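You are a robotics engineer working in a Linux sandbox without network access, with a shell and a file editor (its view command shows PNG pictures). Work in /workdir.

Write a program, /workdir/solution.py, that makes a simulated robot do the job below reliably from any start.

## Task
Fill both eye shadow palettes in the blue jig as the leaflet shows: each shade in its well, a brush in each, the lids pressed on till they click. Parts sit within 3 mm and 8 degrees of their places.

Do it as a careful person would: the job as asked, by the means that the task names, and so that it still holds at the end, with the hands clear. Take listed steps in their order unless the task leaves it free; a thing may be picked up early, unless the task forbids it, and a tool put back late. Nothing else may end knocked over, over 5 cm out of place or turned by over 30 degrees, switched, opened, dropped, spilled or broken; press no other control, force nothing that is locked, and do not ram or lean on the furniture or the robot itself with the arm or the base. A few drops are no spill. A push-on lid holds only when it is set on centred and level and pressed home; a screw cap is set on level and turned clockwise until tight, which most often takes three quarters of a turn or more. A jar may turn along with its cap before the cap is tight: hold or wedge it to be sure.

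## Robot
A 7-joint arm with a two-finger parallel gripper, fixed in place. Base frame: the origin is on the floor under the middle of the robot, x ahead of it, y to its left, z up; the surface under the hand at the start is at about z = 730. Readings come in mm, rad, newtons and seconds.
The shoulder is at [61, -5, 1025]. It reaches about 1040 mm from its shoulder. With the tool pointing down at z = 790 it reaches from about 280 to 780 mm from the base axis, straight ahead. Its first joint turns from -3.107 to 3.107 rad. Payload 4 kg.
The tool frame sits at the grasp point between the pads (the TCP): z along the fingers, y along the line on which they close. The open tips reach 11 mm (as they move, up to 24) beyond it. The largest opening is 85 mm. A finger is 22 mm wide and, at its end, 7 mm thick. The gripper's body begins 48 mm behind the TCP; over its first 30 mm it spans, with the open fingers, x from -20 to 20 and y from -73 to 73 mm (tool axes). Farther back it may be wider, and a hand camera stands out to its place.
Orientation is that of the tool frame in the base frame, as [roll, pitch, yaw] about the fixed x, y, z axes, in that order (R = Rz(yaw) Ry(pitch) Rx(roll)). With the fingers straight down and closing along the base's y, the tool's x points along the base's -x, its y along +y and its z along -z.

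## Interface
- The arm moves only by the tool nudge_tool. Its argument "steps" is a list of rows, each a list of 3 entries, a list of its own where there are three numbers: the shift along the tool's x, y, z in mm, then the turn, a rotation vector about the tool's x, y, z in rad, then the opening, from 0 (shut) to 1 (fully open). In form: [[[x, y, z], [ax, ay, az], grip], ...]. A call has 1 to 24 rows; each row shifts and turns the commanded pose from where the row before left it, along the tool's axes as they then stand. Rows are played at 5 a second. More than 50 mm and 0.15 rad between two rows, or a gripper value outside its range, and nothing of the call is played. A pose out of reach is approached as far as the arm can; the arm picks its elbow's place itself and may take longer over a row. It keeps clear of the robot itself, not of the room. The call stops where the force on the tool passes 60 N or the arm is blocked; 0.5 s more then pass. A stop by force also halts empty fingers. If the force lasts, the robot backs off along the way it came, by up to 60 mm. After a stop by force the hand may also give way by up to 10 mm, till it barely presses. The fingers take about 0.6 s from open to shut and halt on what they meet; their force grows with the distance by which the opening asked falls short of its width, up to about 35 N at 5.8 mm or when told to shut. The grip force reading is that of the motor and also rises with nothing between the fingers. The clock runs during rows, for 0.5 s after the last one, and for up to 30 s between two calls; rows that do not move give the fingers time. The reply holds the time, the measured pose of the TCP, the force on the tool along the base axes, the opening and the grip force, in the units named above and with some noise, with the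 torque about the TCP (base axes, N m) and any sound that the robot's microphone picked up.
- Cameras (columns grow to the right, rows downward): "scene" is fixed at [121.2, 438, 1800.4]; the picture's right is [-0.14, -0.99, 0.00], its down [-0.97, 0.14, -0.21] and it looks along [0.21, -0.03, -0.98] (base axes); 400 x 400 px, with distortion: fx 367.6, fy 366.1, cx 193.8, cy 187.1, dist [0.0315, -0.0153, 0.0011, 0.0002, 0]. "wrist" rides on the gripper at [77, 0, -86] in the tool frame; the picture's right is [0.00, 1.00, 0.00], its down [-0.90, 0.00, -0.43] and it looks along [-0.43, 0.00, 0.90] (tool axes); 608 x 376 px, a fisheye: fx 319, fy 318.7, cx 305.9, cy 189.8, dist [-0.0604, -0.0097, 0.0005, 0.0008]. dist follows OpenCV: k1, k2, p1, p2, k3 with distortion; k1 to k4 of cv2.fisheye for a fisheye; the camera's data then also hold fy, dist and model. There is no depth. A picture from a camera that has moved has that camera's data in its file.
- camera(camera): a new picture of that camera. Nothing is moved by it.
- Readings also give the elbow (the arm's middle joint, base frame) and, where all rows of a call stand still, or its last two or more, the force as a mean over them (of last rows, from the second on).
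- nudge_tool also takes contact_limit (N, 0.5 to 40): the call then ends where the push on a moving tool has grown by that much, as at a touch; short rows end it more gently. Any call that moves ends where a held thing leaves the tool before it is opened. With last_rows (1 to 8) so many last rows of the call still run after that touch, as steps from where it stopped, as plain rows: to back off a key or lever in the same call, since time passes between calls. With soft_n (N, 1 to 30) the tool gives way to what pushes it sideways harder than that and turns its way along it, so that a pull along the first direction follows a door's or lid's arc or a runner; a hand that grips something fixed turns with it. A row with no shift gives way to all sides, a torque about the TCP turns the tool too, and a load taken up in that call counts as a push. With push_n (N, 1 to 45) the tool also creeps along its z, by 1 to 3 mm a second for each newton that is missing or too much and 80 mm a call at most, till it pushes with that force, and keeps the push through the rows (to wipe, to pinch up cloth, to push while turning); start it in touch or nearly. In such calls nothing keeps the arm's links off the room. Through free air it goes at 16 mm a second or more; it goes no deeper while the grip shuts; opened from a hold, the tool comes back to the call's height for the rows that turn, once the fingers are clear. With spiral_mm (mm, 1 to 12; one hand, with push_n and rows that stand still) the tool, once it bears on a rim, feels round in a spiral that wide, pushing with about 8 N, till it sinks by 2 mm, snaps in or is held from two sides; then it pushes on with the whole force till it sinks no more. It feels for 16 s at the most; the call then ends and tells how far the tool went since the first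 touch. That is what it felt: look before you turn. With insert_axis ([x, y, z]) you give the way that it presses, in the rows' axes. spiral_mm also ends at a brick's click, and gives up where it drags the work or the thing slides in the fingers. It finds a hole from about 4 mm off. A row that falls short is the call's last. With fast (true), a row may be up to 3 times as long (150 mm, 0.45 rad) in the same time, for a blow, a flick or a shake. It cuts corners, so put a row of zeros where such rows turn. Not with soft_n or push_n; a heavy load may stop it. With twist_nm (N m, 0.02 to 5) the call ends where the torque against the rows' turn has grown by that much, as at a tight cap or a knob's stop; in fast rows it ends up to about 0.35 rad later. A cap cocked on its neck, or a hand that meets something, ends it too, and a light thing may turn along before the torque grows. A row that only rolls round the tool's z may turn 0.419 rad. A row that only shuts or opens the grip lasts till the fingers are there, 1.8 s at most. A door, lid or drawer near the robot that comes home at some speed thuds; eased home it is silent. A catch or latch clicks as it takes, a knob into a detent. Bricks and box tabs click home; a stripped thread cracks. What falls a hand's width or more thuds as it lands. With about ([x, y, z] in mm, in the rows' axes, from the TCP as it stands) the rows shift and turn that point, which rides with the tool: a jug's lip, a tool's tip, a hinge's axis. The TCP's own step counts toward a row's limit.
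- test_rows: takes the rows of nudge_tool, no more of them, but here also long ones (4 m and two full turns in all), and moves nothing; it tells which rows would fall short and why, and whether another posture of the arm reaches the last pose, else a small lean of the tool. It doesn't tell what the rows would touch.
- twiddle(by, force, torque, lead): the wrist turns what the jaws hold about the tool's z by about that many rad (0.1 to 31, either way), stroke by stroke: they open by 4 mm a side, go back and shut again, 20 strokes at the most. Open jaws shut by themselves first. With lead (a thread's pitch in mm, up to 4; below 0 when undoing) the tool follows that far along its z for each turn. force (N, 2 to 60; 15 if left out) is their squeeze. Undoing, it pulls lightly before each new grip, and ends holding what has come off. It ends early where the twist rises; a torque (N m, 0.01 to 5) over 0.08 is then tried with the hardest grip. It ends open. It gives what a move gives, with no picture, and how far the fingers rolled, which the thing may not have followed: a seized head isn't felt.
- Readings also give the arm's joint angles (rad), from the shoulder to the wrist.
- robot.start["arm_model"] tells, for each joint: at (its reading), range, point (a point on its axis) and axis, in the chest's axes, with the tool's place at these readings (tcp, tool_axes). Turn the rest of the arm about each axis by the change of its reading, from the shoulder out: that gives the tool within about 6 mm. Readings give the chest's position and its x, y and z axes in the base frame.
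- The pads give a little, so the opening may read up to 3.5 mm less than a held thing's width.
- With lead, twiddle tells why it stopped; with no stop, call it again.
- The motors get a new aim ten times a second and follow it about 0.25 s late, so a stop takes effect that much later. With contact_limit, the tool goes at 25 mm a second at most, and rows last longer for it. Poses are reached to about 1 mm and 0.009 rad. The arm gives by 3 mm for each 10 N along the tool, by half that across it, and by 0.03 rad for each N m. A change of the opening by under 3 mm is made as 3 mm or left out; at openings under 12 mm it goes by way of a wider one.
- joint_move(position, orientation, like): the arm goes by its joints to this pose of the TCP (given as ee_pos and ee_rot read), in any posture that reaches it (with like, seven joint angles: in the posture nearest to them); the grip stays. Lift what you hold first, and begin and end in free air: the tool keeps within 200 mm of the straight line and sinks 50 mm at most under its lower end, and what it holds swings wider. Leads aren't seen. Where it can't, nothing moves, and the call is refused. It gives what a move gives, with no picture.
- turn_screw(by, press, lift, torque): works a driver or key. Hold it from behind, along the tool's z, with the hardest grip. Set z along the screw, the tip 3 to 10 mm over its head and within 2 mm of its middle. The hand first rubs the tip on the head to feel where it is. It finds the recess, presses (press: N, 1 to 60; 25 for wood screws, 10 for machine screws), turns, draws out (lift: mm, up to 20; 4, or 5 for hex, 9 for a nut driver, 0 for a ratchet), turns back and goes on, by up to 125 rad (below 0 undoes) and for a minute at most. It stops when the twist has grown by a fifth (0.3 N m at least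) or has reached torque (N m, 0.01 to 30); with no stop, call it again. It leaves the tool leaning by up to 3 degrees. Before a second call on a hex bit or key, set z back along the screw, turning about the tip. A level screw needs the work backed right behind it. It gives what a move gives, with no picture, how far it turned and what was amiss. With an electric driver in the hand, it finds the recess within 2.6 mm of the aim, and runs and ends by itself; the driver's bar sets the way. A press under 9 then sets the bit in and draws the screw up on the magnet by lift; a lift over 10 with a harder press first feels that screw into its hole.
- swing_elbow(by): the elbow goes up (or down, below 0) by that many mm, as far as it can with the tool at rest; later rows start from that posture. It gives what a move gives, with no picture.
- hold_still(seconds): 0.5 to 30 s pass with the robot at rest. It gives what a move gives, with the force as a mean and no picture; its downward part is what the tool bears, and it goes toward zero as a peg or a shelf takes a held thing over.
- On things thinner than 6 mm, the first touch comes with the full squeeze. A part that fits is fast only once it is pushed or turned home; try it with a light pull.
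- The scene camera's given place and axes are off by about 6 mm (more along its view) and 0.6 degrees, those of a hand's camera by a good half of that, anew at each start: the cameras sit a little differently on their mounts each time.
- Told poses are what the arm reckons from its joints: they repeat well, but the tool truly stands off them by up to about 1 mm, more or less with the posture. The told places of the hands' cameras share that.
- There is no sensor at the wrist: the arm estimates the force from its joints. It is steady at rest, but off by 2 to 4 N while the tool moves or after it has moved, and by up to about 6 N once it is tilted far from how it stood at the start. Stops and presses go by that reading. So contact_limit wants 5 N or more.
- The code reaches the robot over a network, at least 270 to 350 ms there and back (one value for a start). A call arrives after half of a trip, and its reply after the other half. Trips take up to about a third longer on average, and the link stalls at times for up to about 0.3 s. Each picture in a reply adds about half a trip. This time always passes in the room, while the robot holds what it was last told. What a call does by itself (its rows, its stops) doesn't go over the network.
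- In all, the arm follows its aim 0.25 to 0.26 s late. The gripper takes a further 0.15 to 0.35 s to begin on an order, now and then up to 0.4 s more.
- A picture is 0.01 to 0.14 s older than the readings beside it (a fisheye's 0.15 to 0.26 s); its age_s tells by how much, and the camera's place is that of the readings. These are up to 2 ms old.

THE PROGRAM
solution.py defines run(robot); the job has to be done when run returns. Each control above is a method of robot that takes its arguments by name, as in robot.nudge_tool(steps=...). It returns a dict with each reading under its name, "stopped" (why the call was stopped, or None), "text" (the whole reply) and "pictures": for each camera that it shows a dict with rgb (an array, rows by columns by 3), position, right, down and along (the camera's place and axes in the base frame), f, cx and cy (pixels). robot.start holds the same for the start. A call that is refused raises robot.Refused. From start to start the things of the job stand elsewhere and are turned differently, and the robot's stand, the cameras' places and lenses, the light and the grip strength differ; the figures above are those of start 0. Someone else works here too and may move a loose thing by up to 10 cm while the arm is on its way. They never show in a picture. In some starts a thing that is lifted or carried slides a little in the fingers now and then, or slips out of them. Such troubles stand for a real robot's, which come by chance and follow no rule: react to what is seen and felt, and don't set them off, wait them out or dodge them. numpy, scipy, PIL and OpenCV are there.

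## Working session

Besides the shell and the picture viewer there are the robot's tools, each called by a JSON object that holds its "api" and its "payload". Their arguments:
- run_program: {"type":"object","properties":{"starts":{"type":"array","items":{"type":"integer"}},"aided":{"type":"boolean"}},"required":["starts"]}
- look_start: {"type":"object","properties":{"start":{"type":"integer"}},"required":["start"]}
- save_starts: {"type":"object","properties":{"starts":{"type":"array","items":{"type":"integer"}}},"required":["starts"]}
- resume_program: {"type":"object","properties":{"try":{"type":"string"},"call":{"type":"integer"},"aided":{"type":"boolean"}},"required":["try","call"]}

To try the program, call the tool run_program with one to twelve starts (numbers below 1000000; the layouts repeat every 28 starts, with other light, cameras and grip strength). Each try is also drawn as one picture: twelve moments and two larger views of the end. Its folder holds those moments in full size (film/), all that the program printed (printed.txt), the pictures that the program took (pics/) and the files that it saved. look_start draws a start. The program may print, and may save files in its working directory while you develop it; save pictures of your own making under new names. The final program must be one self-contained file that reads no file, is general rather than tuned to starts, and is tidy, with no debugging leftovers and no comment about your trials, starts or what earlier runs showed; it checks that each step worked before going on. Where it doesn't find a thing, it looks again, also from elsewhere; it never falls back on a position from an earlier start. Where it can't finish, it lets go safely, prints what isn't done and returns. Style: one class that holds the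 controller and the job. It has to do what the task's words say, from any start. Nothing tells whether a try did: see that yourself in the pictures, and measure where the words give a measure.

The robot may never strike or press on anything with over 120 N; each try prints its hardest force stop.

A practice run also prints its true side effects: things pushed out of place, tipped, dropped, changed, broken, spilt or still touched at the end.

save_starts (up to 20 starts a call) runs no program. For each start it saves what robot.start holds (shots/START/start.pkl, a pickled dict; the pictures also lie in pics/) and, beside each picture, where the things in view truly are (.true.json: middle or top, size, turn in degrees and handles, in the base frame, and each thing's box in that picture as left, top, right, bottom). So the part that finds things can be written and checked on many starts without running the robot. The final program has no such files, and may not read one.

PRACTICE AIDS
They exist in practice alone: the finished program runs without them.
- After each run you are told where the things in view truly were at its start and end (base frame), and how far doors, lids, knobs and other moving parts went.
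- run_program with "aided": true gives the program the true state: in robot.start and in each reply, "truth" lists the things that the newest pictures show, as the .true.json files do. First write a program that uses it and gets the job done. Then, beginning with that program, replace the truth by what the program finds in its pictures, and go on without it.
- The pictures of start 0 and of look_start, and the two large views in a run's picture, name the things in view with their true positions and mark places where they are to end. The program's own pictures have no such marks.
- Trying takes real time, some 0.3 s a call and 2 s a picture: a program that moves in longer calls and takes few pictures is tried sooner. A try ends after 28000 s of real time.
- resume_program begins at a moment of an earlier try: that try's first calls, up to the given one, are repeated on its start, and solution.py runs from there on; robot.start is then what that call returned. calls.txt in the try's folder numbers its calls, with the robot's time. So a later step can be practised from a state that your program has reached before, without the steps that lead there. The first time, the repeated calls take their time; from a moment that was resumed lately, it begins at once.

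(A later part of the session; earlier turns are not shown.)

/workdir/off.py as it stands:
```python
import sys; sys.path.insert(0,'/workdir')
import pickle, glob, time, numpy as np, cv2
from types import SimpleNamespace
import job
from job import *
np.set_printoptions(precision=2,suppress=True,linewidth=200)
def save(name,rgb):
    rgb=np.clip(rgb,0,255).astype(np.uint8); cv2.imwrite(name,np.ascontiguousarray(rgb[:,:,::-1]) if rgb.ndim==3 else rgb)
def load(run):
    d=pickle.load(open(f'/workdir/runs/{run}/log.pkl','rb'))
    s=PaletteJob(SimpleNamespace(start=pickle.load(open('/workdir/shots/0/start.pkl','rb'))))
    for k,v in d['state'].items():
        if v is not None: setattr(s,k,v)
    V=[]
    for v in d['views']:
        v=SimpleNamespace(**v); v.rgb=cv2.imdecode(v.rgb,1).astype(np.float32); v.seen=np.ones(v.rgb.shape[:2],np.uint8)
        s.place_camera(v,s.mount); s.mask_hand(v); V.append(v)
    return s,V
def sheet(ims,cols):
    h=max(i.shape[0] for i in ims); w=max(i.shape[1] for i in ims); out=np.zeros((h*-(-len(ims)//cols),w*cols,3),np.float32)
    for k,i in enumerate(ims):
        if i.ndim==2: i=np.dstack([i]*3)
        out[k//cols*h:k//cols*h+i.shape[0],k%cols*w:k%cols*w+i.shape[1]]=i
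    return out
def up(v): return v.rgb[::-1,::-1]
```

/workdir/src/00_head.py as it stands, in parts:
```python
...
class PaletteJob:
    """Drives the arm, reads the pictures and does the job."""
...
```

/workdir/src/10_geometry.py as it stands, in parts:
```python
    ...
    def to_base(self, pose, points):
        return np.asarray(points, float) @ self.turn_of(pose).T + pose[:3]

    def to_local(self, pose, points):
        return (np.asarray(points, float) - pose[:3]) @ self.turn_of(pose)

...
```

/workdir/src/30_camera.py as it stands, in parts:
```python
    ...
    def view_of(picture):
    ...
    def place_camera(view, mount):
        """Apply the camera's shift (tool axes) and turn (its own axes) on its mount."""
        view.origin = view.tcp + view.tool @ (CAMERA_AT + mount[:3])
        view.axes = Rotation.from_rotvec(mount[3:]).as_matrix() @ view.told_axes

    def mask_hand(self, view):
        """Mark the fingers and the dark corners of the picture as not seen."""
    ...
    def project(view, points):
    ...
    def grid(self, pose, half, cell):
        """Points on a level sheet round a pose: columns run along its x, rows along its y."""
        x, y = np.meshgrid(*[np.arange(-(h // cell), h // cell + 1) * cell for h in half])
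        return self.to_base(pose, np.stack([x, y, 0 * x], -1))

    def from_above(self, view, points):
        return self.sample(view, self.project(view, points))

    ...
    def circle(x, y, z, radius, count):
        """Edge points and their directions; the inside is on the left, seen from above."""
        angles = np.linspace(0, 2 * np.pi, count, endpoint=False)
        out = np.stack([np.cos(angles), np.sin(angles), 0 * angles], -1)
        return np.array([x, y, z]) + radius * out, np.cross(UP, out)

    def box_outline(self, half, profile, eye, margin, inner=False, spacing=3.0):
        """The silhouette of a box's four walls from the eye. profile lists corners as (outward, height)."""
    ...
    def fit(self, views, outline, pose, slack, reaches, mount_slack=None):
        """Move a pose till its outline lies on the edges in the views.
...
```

View /workdir/tmp/a.png

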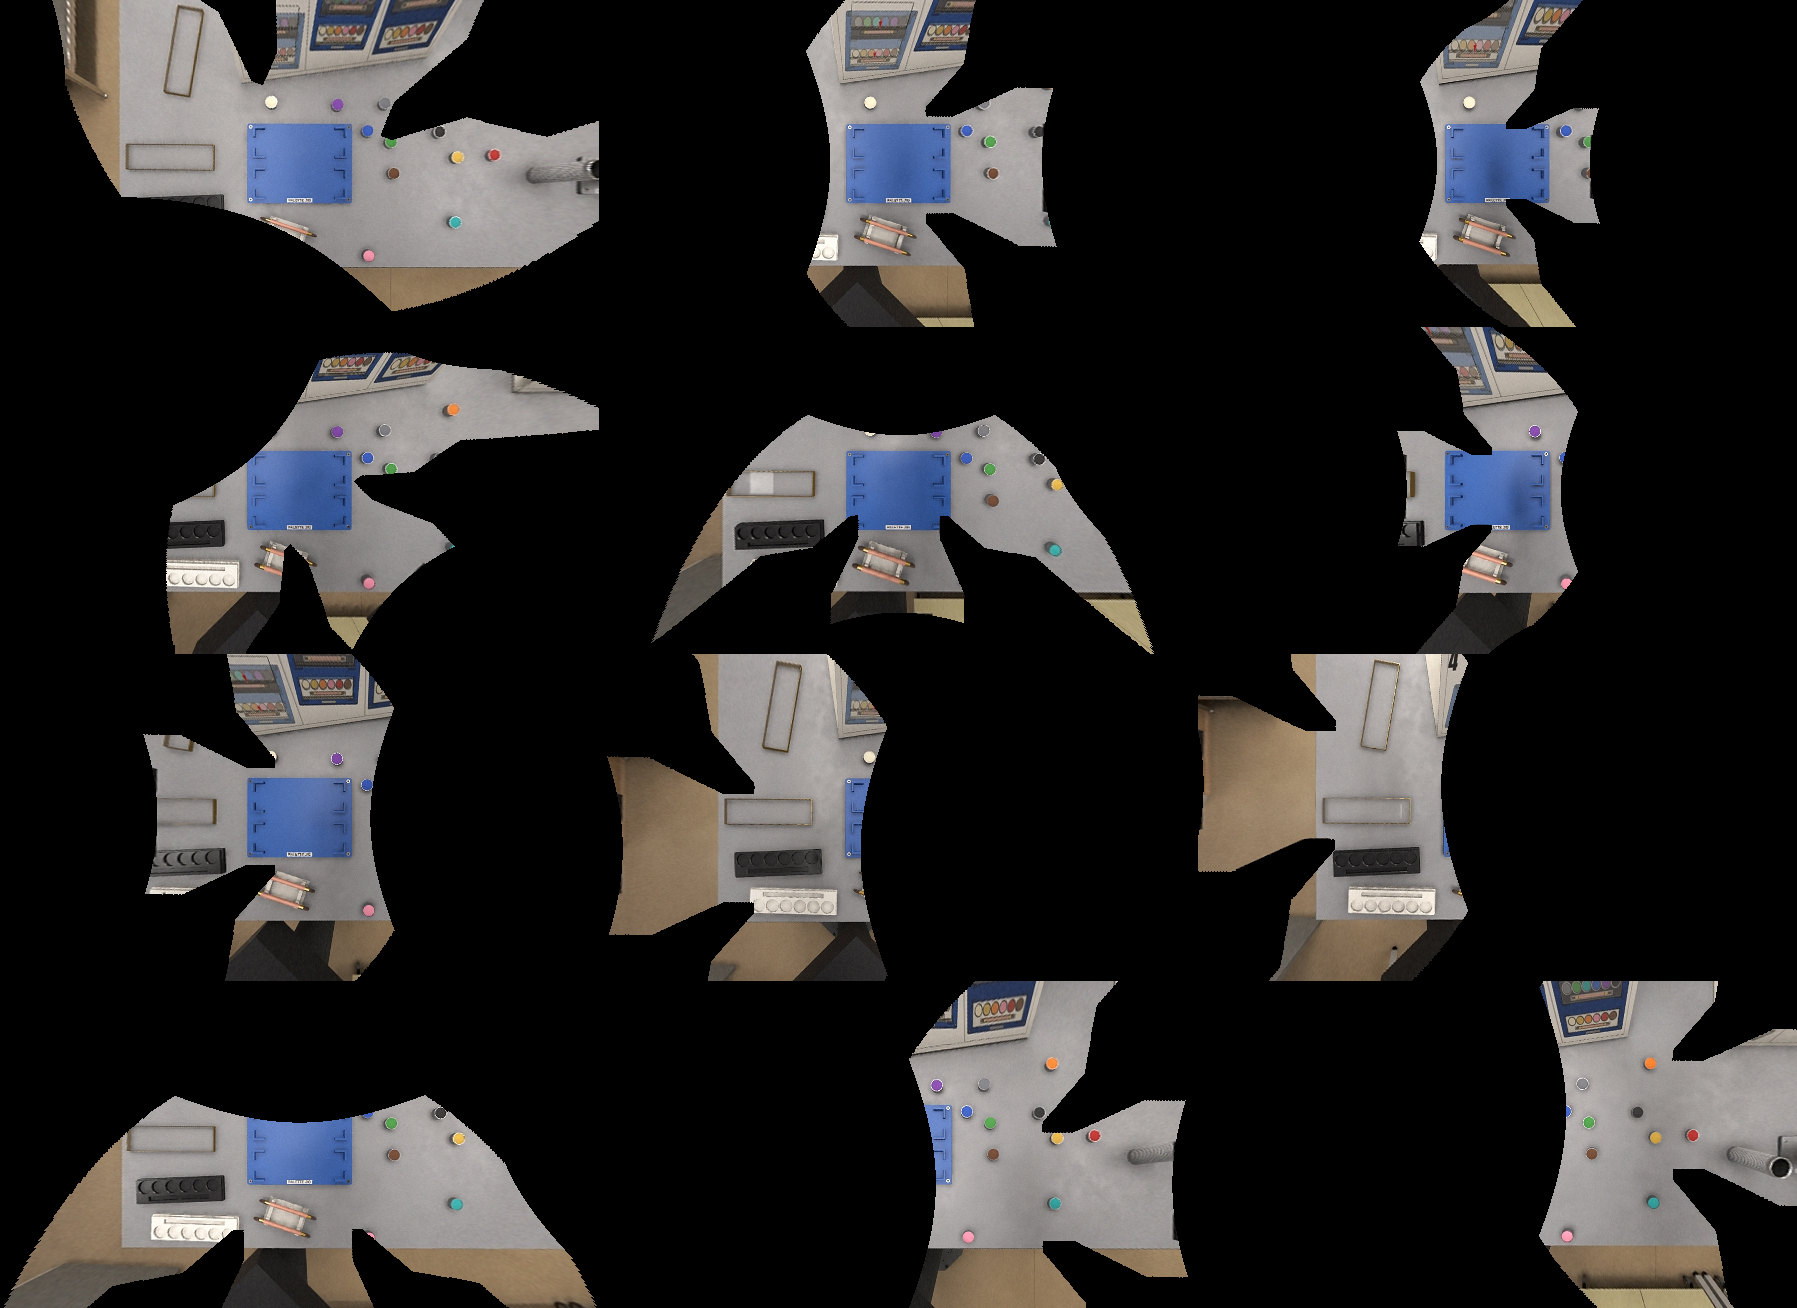

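```bash
cd /workdir; python3 -c "
from off import *
ims=[]
for r in ('006_start0','006_start3','006_start9'):
  s,V=load(r)
  for v in V[12:]:
    t=[t for t in v.truth if t['name']==v.tag][0]
    q=s.project(v,np.array(t['centre'])+[0,0,4]).astype(int)
    ims.append(cv2.resize(v.rgb[q[1]-45:q[1]+45,q[0]-48:q[0]+48][::-1,::-1],None,fx=3,fy=3,interpolation=cv2.INTER_CUBIC))
  T={t['name']:t for v in V[:12] for t in v.truth if 'shadow' in t['name']}
  for n,t in sorted(T.items()):
    out=[]
    for v in V[:12]:
        G=s.grid(np.r_[t['centre'][:2],738,0,0,0],(30,30),2); rgb,seen=s.from_above(v,G)
        if seen.all():
            d=np.hypot(*(G[...,:2]-t['centre'][:2]).T); bg=np.median(rgb[d>24],0); out.append(np.median(rgb[d<7],0)/bg)
    print(r[4:],n[:6],np.median(out,0),np.std(out,0),len(out),bg.round())
save('tmp/a.png',sheet(ims,5))
" | sort -k2,2
```

```text
start0 black  [0.39 0.38 0.38] [0. 0. 0.] 2 [139. 139. 141.]
start3 black  [0.4  0.4  0.39] [0. 0. 0.] 1 [156. 152. 150.]
start9 black  [0.38 0.37 0.37] [0.02 0.02 0.02] 5 [150. 150. 148.]
start0 blue e [0.38 0.6  1.2 ] [0.01 0.01 0.03] 4 [131. 132. 133.]
start3 blue e [0.4  0.63 1.22] [0.   0.01 0.01] 3 [176. 172. 171.]
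start9 blue e [0.39 0.61 1.2 ] [0.   0.01 0.01] 4 [165. 164. 162.]
start0 brown  [0.71 0.5  0.37] [0.03 0.02 0.02] 5 [116. 118. 120.]
start3 brown  [0.71 0.49 0.37] [0.02 0.02 0.01] 6 [169. 165. 165.]
start9 brown  [0.68 0.47 0.35] [0.02 0.01 0.  ] 3 [140. 139. 138.]
start0 cream  [1.61 1.54 1.33] [0.05 0.04 0.03] 5 [157. 158. 161.]
start3 cream  [1.55 1.54 1.35] [0.02 0.02 0.02] 3 [162. 157. 156.]
start9 cream  [1.67 1.62 1.42] [0.09 0.08 0.06] 3 [128. 127. 126.]
start0 gold e [1.43 1.15 0.5 ] [0.03 0.02 0.01] 4 [143. 144. 146.]
start3 gold e [1.4  1.14 0.49] [0.03 0.02 0.01] 2 [147. 142. 141.]
start9 gold e [1.4  1.14 0.5 ] [0.03 0.03 0.01] 5 [167. 166. 164.]
start0 green  [0.5  0.96 0.49] [0.01 0.02 0.02] 2 [116. 118. 119.]
start3 green  [0.51 0.99 0.49] [0.01 0.01 0.01] 4 [178. 173. 172.]
start9 green  [0.53 1.05 0.51] [0.02 0.03 0.02] 5 [114. 113. 112.]
start0 grey e [0.78 0.8  0.83] [0.02 0.02 0.02] 5 [136. 137. 139.]
start3 grey e [0.8  0.81 0.84] [0.02 0.02 0.02] 2 [169. 165. 163.]
start9 grey e [0.8  0.81 0.84] [0.02 0.03 0.03] 4 [152. 151. 150.]
start0 orange [1.6  0.85 0.33] [0.06 0.02 0.01] 4 [162. 163. 166.]
start3 orange [1.49 0.85 0.37] [0.04 0.01 0.02] 3 [160. 156. 154.]
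start9 orange [1.51 0.84 0.34] [0.03 0.02 0.01] 5 [161. 160. 159.]
start0 pink e [1.62 1.02 1.17] [0.04 0.03 0.02] 5 [129. 130. 132.]
start3 pink e [1.64 1.03 1.2 ] [0.05 0.03 0.04] 4 [156. 153. 152.]
start9 pink e [1.53 0.92 1.08] [0. 0. 0.] 1 [140. 140. 137.]
start0 purple [0.8  0.48 1.04] [0. 0. 0.] 1 [179. 181. 182.]
start3 purple [0.83 0.5  1.1 ] [0.02 0.01 0.03] 4 [155. 151. 149.]
start9 purple [0.86 0.51 1.13] [0.01 0.01 0.01] 4 [150. 148. 146.]
start0 red ey [1.24 0.38 0.35] [0.07 0.01 0.02] 4 [102. 104. 105.]
start3 red ey [1.18 0.38 0.36] [0.03 0.   0.  ] 2 [153. 149. 148.]
start9 red ey [1.23 0.38 0.35] [0.04 0.01 0.01] 4 [168. 167. 165.]
start0 teal e [0.36 1.11 1.1 ] [0.01 0.02 0.02] 3 [157. 159. 161.]
start3 teal e [0.37 1.14 1.12] [0.02 0.04 0.04] 5 [137. 134. 133.]
start9 teal e [0.35 1.05 1.04] [0.01 0.01 0.01] 2 [154. 152. 150.]
```

View /workdir/tmp/a.png

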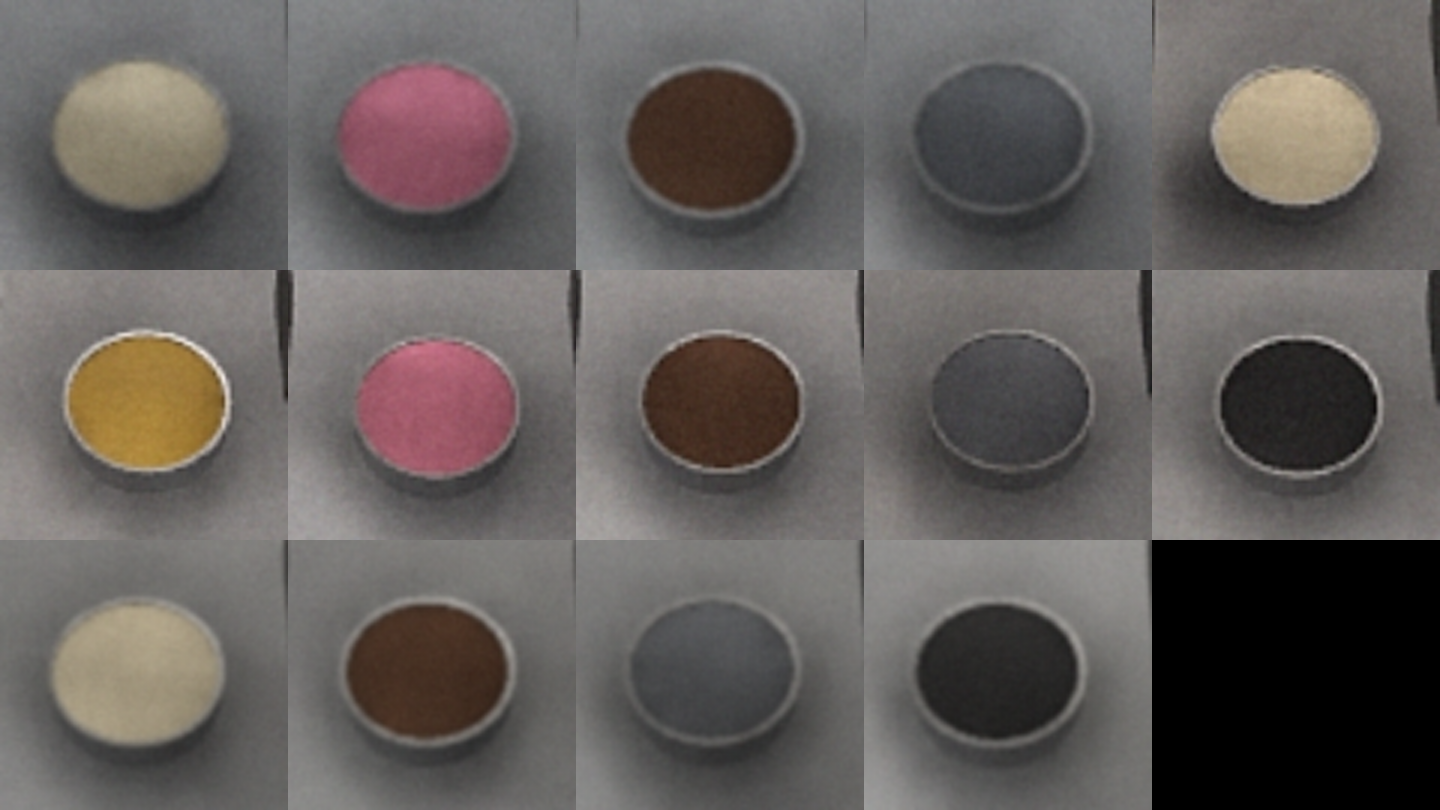

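```bash
cd /workdir; cat > tmp/t1.py <<'EOF'
import sys; sys.path.insert(0,'/workdir')
from off import *
SH=dict(cream=(1.6,1.56,1.36),gold=(1.41,1.14,.5),orange=(1.53,.85,.35),pink=(1.6,1.0,1.16),red=(1.22,.38,.35),brown=(.7,.49,.36),grey=(.79,.81,.84),green=(.51,1.0,.5),teal=(.36,1.1,1.09),blue=(.39,.61,1.2),purple=(.83,.5,1.09),black=(.39,.38,.38))
for r in ('006_start0','006_start3','006_start9'):
  s,V=load(r)
  for v in V[12:]:
    t=[t for t in v.truth if t['name']==v.tag][0]; n=v.tag.split()[0]
    c=np.array(SH[n]); ch=c-c.mean(); ch=ch/np.linalg.norm(ch)*1.4; 
    out=[]
    for name,tint in (('chroma',ch),('lum',-np.array([.3,.59,.11])*1.5)):
        if name=='chroma' and n in('grey','black') or name=='lum' and c.mean()>0.9: continue
        o=lambda eye:[s.circle(0,0,8,12.1,72)+(tint,)]
        p0=np.r_[t['centre'][:2],s.table,0,0,0]
        p,sh=s.fit([v],o,p0,[5,5,0,0,0,0],(8,4,2,2))
        p2,sh2=s.fit([v],o,p,[5,5,10,0,0,0],(2,2))
        p3,sh3=s.fit([v],o,p,[5,5,10,.2,.2,0],(2,2))
        out.append(f"{name} {(p-p0)[:3]@v.tool} {sh:.2f} dz {p2[2]-s.table:.2f} tilt {np.degrees(p3[3:5]).round(1)}")
    print(r[4:],n,' | '.join(out))
EOF
python3 tmp/t1.py
```

```text
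start0 cream chroma [-0.21  0.3   0.  ] 0.97 dz 0.75 tilt [0.9 0.5]
start0 pink chroma [ 0.2   0.43 -0.  ] 1.00 dz -0.89 tilt [-0.1  0.3]
start0 brown chroma [ 0.55  0.56 -0.  ] 0.61 dz -3.42 tilt [1.7 0.4] | lum [ 0.44  0.74 -0.  ] 0.86 dz -2.44 tilt [0.1 0.4]
start0 grey lum [-0.06  0.92 -0.  ] 1.00 dz -1.19 tilt [0.8 0.9]
start3 cream chroma [ 0.41 -0.34 -0.  ] 1.00 dz -0.54 tilt [0.5 1.3]
start3 gold chroma [-0.15 -0.83  0.  ] 1.00 dz -1.73 tilt [0.1 0.6]
start3 pink chroma [ 0.64 -1.    0.  ] 1.00 dz -0.96 tilt [0.4 0.4]
start3 brown chroma [-0.36 -0.58  0.  ] 0.96 dz -2.25 tilt [-0.2  1. ] | lum [-0.61 -0.57  0.  ] 1.00 dz -0.77 tilt [0.2 0.3]
start3 grey lum [-0.61 -1.09  0.  ] 1.00 dz -0.51 tilt [0.8 0.7]
start3 black lum [ 0.05 -1.1   0.  ] 1.00 dz -1.16 tilt [0.5 0.7]
start9 cream chroma [-0.28  0.6   0.  ] 0.99 dz -0.94 tilt [0.1 0.9]
start9 brown chroma [-0.9   0.43  0.  ] 0.53 dz -4.19 tilt [-0.2  0.9] | lum [-0.99  0.42  0.  ] 0.81 dz -2.64 tilt [0.2 0.9]
start9 grey lum [-0.76  0.64  0.  ] 1.00 dz -1.87 tilt [0.5 0.4]
start9 black lum [-0.43  0.93  0.  ] 0.86 dz -2.62 tilt [0.2 0.3]
```

```bash
cd /workdir; cat > tmp/t2.py <<'EOF'
import sys; sys.path.insert(0,'/workdir')
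from off import *
def tones(s,view,points):
    rgb,seen=s.from_above(view,points); rgb=np.log(np.maximum(rgb,0)+4)
    cell=np.linalg.norm(points[0,1]-points[0,0])
    chroma=rgb-rgb.mean(-1,keepdims=True)
    pale=seen&(np.linalg.norm(chroma,axis=-1)<0.14)&(rgb.mean(-1)>4.0)
    ground=np.median(rgb[pale],0)*np.ones_like(rgb)
    for blur,tol in((60,0.3),(25,0.15)):
        d=rgb-ground; bare=seen&(np.abs(d.mean(-1))<tol)&(np.linalg.norm(d-d.mean(-1,keepdims=True),axis=-1)<0.06)
        w=cv2.GaussianBlur(bare.astype(np.float32),(0,0),blur/cell)
        ground=ground+cv2.GaussianBlur(d*bare[...,None],(0,0),blur/cell)/(w[...,None]+0.03)
    return rgb-ground,seen
ims=[]
for r in sys.argv[1:]:
    s,V=load(r); G=s.grid(s.jig+[0,0,6,0,0,0],(660,400),2)
    t0=time.time()
    T=[tones(s,v,G) for v in V[1:12]]; print(time.time()-t0)
    W=np.array([seen*(v.origin[2]-736)**2/np.sum((G-v.origin)**2,-1)**2*1e5 for (t,seen),v in zip(T,V[1:12])])
    A=np.array([t for t,_ in T]); M=(A*W[...,None]).sum(0)/(W.sum(0)+1e-6)[...,None]
    odd=np.array([cv2.GaussianBlur(np.clip(np.abs(t).max(-1),0,0.25)*seen,(0,0),2)/(cv2.GaussianBlur(seen*1.0,(0,0),2)+1e-3)>0.07 for t,seen in T]); S=np.array([x for _,x in T])
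    vote=(odd&S).sum(0)/np.maximum(S.sum(0),1)
    ims+= [(np.exp(M)*140)[::-1],(vote*255)[::-1]]
    b=[t for v in V[:12] for t in v.truth if 'brush' in t['name']][0]; q=s.to_local(s.jig,b['centre']); i,j=int(q[1]/2+200),int(q[0]/2+330); print('brush',np.exp(M[i-2:i+3,j]))
save('tmp/a.png',sheet(ims,2))
EOF
python3 tmp/t2.py 006_start0 006_start3 006_start9
```

```text
1.6122183799743652
brush [[1.45 1.07 0.93]
 [1.35 0.98 0.85]
 [1.15 0.84 0.73]
 [0.99 0.8  0.73]
 [0.96 0.87 0.83]]
1.586904525756836
brush [[1.39 1.02 0.88]
 [1.36 0.98 0.84]
 [1.21 0.88 0.75]
 [1.1  0.85 0.75]
 [1.04 0.89 0.82]]
1.5589334964752197
brush [[1.4  1.04 0.91]
 [1.27 0.92 0.81]
 [1.08 0.81 0.72]
 [0.99 0.83 0.76]
 [0.96 0.9  0.85]]
```

View /workdir/tmp/a.png

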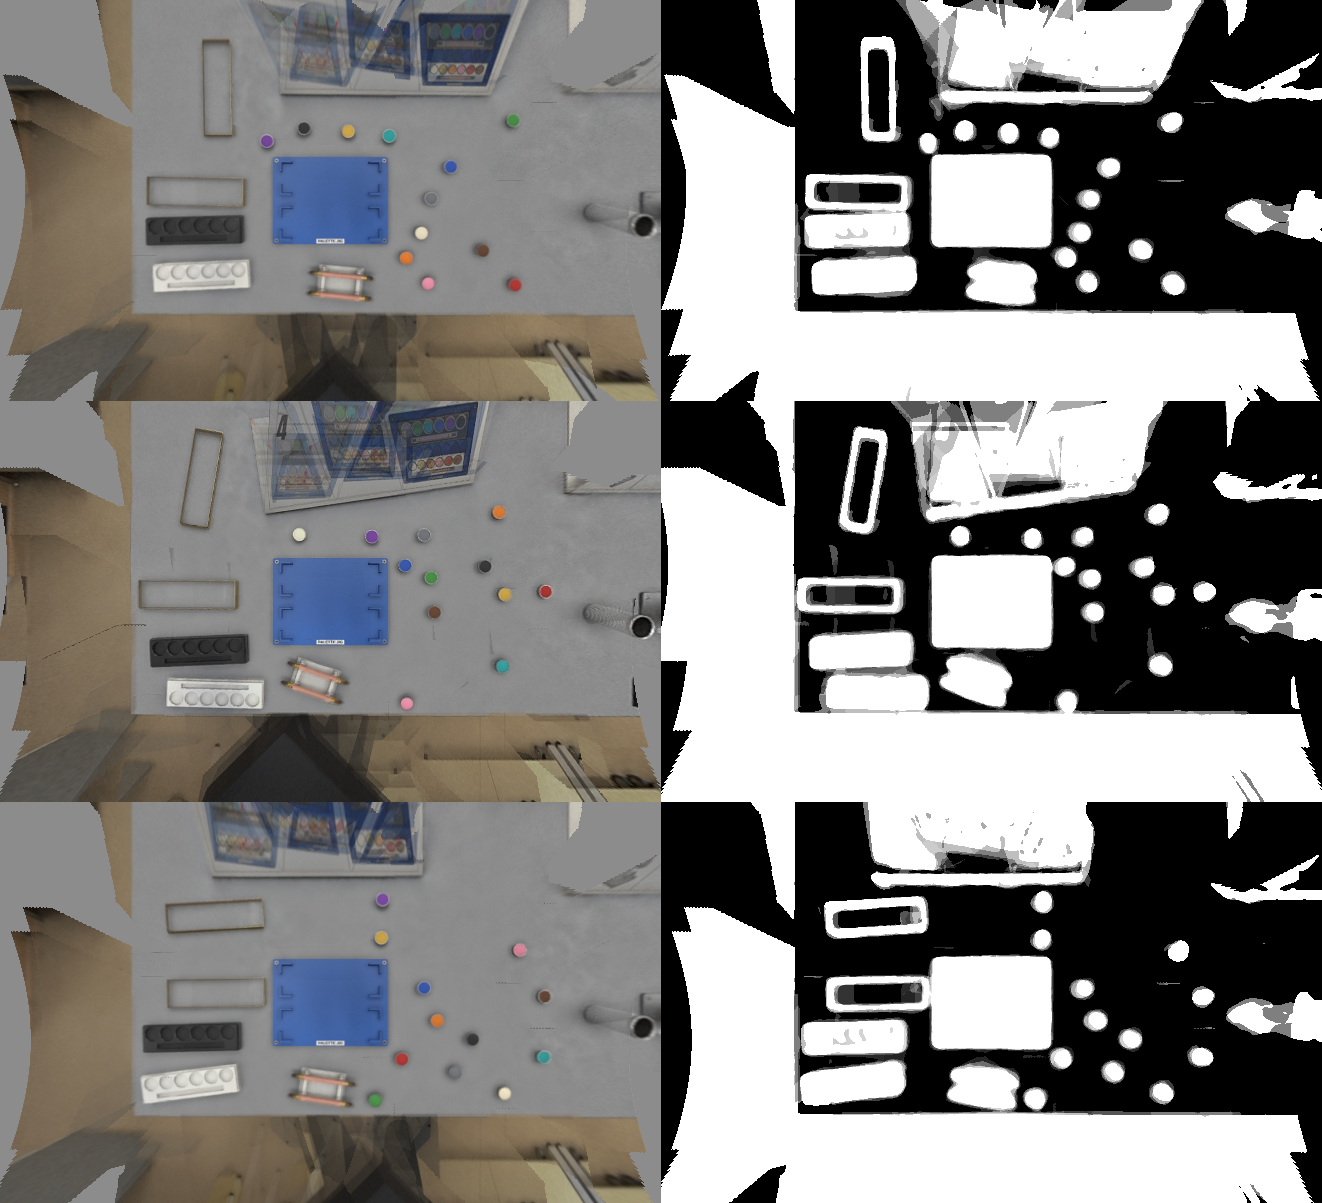

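```bash
cd /workdir; cat > tmp/t3.py <<'EOF'
import sys; sys.path.insert(0,'/workdir')
from off import *
from scipy.spatial.transform import Rotation
L=pickle.load(open('runs/004_start8/log.pkl','rb'))
s=PaletteJob(SimpleNamespace(start=pickle.load(open('/workdir/shots/8/start.pkl','rb')))); s.table=730.15
V=[]
for l in L:
    v=s.view_of(l['pic']); v.tcp,v.tool,v.opening=l['p'],l['R'],l['last']['opening']; s.place_camera(v,s.mount); s.mask_hand(v); V.append(v)
s.jig,sh=s.fit(V[:11],s.jig_outline,np.r_[445,438,s.table,0,0,np.radians(-45)],[10,10,0,0,0,.1],(14,8,4,2,2),mount_slack=[5,5,8,.008,.008,.008])
for v in V: s.place_camera(v,s.mount)
def prof(v,pose,pts,dirs,rng,tint=np.ones(3)/3):
    t=np.arange(rng[0],rng[1],0.05); P=np.asarray(pts,float)[:,None]+t[:,None]*np.asarray(dirs,float).reshape(-1,1,3)
    rgb,seen=s.from_above(v,s.to_base(pose,P)); ok=seen.all(1)
    if ok.sum()<2: return None
    f=(rgb@tint)[ok].mean(0); g=ndimage.gaussian_filter1d(f,2,order=1)/0.05
    pk=[i for i in range(1,len(g)-1) if abs(g[i])>=abs(g[i-1]) and abs(g[i])>abs(g[i+1]) and abs(g[i])>0.22*abs(g).max()]
    return ' '.join(f'{t[i]:.2f}({g[i]:.0f})' for i in pk)
if __name__=='__main__':
    print(s.jig,s.mount,sh)
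    for i in (2,5,8,9):
        v=V[i]; print('jig view',i,s.to_local(s.jig,v.origin))
        for z in (6,11):
            for x in (-85,85): print('  z',z,'x',x,prof(v,s.jig,[(x+d,0,z) for d in np.linspace(-4,4,5)],(0,1,0),(-80,80)))
        for y in (25,62): print('  y',y,'z11',prof(v,s.jig,[(0,y+d,11) for d in np.linspace(-2,2,5)],(1,0,0),(-104,104)))
    LUM=np.ones(3)/3
    def co(eye): return [s.box_outline((96,28),[(0,0),(0,6),(-2.5,10)],eye,6)+(-LUM,)]
    p,sh=s.fit([V[i] for i in (19,33,34,35,36)],co,np.r_[216,569,s.table,0,0,np.radians(-45)],[3,3,0,0,0,.03],(4,2,2)); print('black',p,np.degrees(p[5]),sh)
    for i in (33,34):
        v=V[i]; print(i,s.to_local(p,v.origin))
        for x in ((-15,15) if i==33 else (45,75)):
            print(' y',x,prof(v,p,[(x+d,0,10) for d in (-1,0,1)],(0,1,0),(-35,32)))
        print(' x',prof(v,p,[(0,9+d,10) for d in (-1,0,1)],(1,0,0),(-35,35) if i==33 else (25,100)))
        print(' xs',prof(v,p,[(0,-15+d,10) for d in (-1,0,1)],(1,0,0),(55,100)))
    GOLD=np.array([.7,.3,-1])
    for w in (1.0,):
      def lo(eye):
        pr=[(0,0),(0,11),(-w,0),(-w,11)]
        return [s.box_outline((96,28),pr,eye,5)+(GOLD,),s.box_outline((96,28),pr,eye,5,inner=True)+(GOLD,)]
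      p,sh=s.fit([V[i] for i in (33,34,35,36)],lo,np.r_[265,638,s.table,0,0,np.radians(-45)],[20,20,0,0,0,.1],(20,10,4,2,2)); print('lid',p,np.degrees(p[5]),sh)
    for i in (33,34,35,36):
        v=V[i]; print(i,s.to_local(p,v.origin))
        e=s.to_local(p,v.origin)
        for z in(0,11):
          print(' y z',z,prof(v,p,[(np.clip(e[0],-80,80)+d,0,z) for d in range(-8,9,2)],(0,1,0),(-45,45),GOLD),'| x',prof(v,p,[(0,d,z) for d in range(-8,9,2)],(1,0,0),(80,115),GOLD))
    b=np.r_[317,336,s.table+13,0,0,np.radians(-46)]
    for i in (31,):
        v=V[i]; print('brush',s.to_local(b,v.origin))
        print(prof(v,b,[(d,0,0) for d in range(-25,0,3)],(0,1,0),(-9,9),np.array([1,-.5,-.5])))
        print(prof(v,b,[(0,d,3.8) for d in (-1,0,1)],(1,0,0),(-75,75),np.array([0,1,-1])))
        print(prof(v,b,[(0,d,0) for d in (-.5,0,.5)],(1,0,0),(-75,75)))
        save('tmp/a.png',np.vstack([s.from_above(V[k],s.grid(b+[0,0,2,0,0,0],(75,12),0.125))[0] for k in (31,29,30)]))
EOF
python3 tmp/t3.py
```

```text
[444.59 438.15 730.15   0.     0.    -0.78] [ 2.75  2.93 -1.13  0.   -0.    0.  ] 0.9123847167325428
jig view 2 [-88.9    3.17 196.52]
  z 6 x -85 -76.70(-18) -73.70(-27) -72.55(34) -16.30(-62) -14.70(74) -11.00(-32) 10.80(-20) 11.60(49) 14.75(-34) 16.50(24) 17.05(24) 72.90(-76) 74.30(21) 76.85(79)
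  z 6 x 85 -74.20(-22) -72.95(16) -16.75(-32) -16.45(-32) -14.80(36) -14.05(21) -11.20(-12) 11.40(28) 14.65(-18) 73.00(-38) 73.20(-39) 76.85(53) 79.75(-49)
  z 11 x -85 -71.70(-28) -70.55(34) -15.80(-63) -14.25(75) -10.60(-33) 10.60(-19) 11.35(49) 14.45(-35) 16.15(24) 16.70(25) 71.10(-78) 72.45(21) 74.95(81)
  z 11 x 85 None
  y 25 z11 -101.00(18) -97.60(-50) -95.25(38) 91.15(-36) 92.90(22) 97.35(27)
  y 62 z11 -100.95(14) -97.60(-59) -95.30(36) 90.75(-30) 93.15(18) 93.35(18) 97.40(31)
jig view 5 [  4.29  88.17 186.57]
  z 6 x -85 None
  z 6 x 85 None
  z 11 x -85 None
  z 11 x 85 None
  y 25 z11 -97.75(-28) -94.40(-34) -93.20(59) 93.30(-40) 94.40(27) 97.65(24)
  y 62 z11 -97.85(-23) -94.45(-38) -93.05(51) 93.20(-41) 94.50(26) 97.70(32)
jig view 8 [ 91.    -3.6  196.44]
  z 6 x -85 None
  z 6 x 85 -73.80(-23) -72.60(19) -16.75(-36) -16.40(-38) -15.10(37) -14.50(59) -11.35(-32) 10.35(-22) 11.25(52) 15.05(-34) 16.70(24) 72.85(-62) 74.10(17) 76.85(65)
  z 11 x -85 None
  z 11 x 85 -78.40(20) -71.95(-24) -70.85(20) -16.05(-39) -14.75(39) -14.20(60) -11.10(-32) 9.95(-22) 10.85(52) 14.55(-35) 16.15(24) 70.85(-63) 72.05(17) 74.75(67)
  y 25 z11 -92.85(-45) -91.10(31) -89.90(25) 95.65(-30) 97.65(48) 101.35(-25)
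  y 62 z11 -92.85(-44) -91.05(29) -90.30(23) -89.85(25) 95.60(-36) 97.60(49) 101.35(-32)
jig view 9 [  4.47  90.61 206.21]
  z 6 x -85 None
  z 6 x 85 -55.30(19) -17.20(13) -16.85(13) -13.25(-32) -10.65(28) 9.05(19) 73.15(-15) 74.80(57)
  z 11 x -85 None
  z 11 x 85 -51.65(24) -14.30(14) -11.35(-20) -10.65(-32) -8.10(28) 11.10(20) 73.65(-14) 75.20(60)
  y 25 z11 -97.45(-30) -94.40(-33) -93.25(48) 93.35(-24) 95.05(17) 97.85(31)
  y 62 z11 -97.55(-31) -94.30(-36) -93.10(55) 93.50(-33) 94.70(23) 97.70(25)
black [215.19 569.09 730.15   0.     0.    -0.78] -44.90785348160056 0.34600760456273766
33 [-14.84 -58.92  98.57]
 y -15 None
 y 15 None
 x -31.15(-99) -30.60(140) -29.25(-102) -28.20(-45) -27.40(100) -2.60(-142) -1.05(189) 0.30(-184) 0.90(138) 27.00(56)
 xs 61.40(-29) 63.80(47) 65.65(66) 91.50(57)
34 [ 66.17 -48.88  79.25]
 y 45 None
 y 75 None
 x 32.90(-101) 58.75(-213) 59.55(256) 60.75(-226) 62.50(154) 86.80(-79) 87.75(62) 93.85(99)
 xs 66.10(-33) 93.95(131)
lid [264.18 661.01 730.15   0.     0.    -0.8 ] -46.04735035324105 0.4164070612668744
33 [  18.51 -158.28   98.57]
 y z 0 -29.20(8) -28.40(14) -27.60(14) -26.80(10) -21.35(14) -20.55(17) -18.60(-26) -17.80(-32) -16.90(-21) | x 93.00(6) 93.65(10) 94.25(11) 94.95(8) 95.65(4) 99.35(-8) 100.00(-15) 100.70(-15) 101.35(-9)
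 y z 11 -43.65(9) -42.90(14) -42.20(16) -41.50(11) -36.55(15) -35.95(17) -34.15(-28) -33.45(-35) -32.75(-22) 34.60(9) 36.10(8) 36.30(8) | x 85.25(7) 85.80(9) 86.45(8) 87.05(5) 90.55(-9) 91.15(-14) 91.80(-12) 92.50(-6)
34 [  99.31 -146.63   79.25]
 y z 0 -29.20(9) -28.45(15) -27.65(15) -26.85(9) -19.85(8) -19.00(8) -17.20(-25) -16.40(-26) -15.45(-12) 42.15(-7) 43.75(-9) | x 94.45(26) 95.95(-30)
 y z 11 -44.80(16) -44.25(17) -43.50(10) -37.45(9) -36.80(9) -35.15(-28) -34.45(-29) -33.65(-14) 16.00(-9) 16.40(-8) 17.40(-9) 25.05(8) 26.65(10) 28.20(7) 40.50(-7) 42.30(-9) 44.15(-7) | x 95.05(29) 96.55(-36)
35 [-59.68   4.84 157.8 ]
 y z 0 -29.05(10) -28.60(18) -28.20(17) -27.00(-12) -26.60(-15) -26.15(-10) -25.60(-4) 29.15(16) 30.70(-18) | x 94.00(5) 94.70(7) 95.55(6) 99.95(8) 102.85(-15)
 y z 11 -26.25(19) -25.90(17) -24.80(-12) -24.45(-15) -24.00(-10) -23.50(-5) 27.45(16) 28.85(-19) | x 84.00(7) 84.75(6) 88.85(8) 91.45(-16)
36 [ 50.33   6.55 128.5 ]
 y z 0 -30.00(32) -29.65(37) -28.35(-26) -27.95(-19) -27.50(-12) -27.05(-10) 28.40(19) 29.85(-21) | x 95.75(9) 96.15(8) 96.70(8) 97.65(19) 98.95(-31)
 y z 11 -26.55(38) -25.40(-26) -25.00(-19) -24.55(-13) -24.20(-11) 26.50(20) 27.85(-22) | x 91.85(9) 92.25(9) 92.70(9) 93.60(20) 94.80(-33)
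brush [-79.69   2.04 144.95]
-4.25(14) -3.75(23) -3.30(26) -2.80(21) -2.30(14) -1.80(9) 4.05(-34)
-52.60(39) -52.20(41) -42.75(-23) -42.30(-24) 39.90(15) 40.65(23) 41.35(21) 49.45(-15) 50.25(-22) 51.10(-24) 51.85(-15)
-64.95(-105) -51.65(141) -41.25(40) 53.80(-47) 54.65(-53)
```

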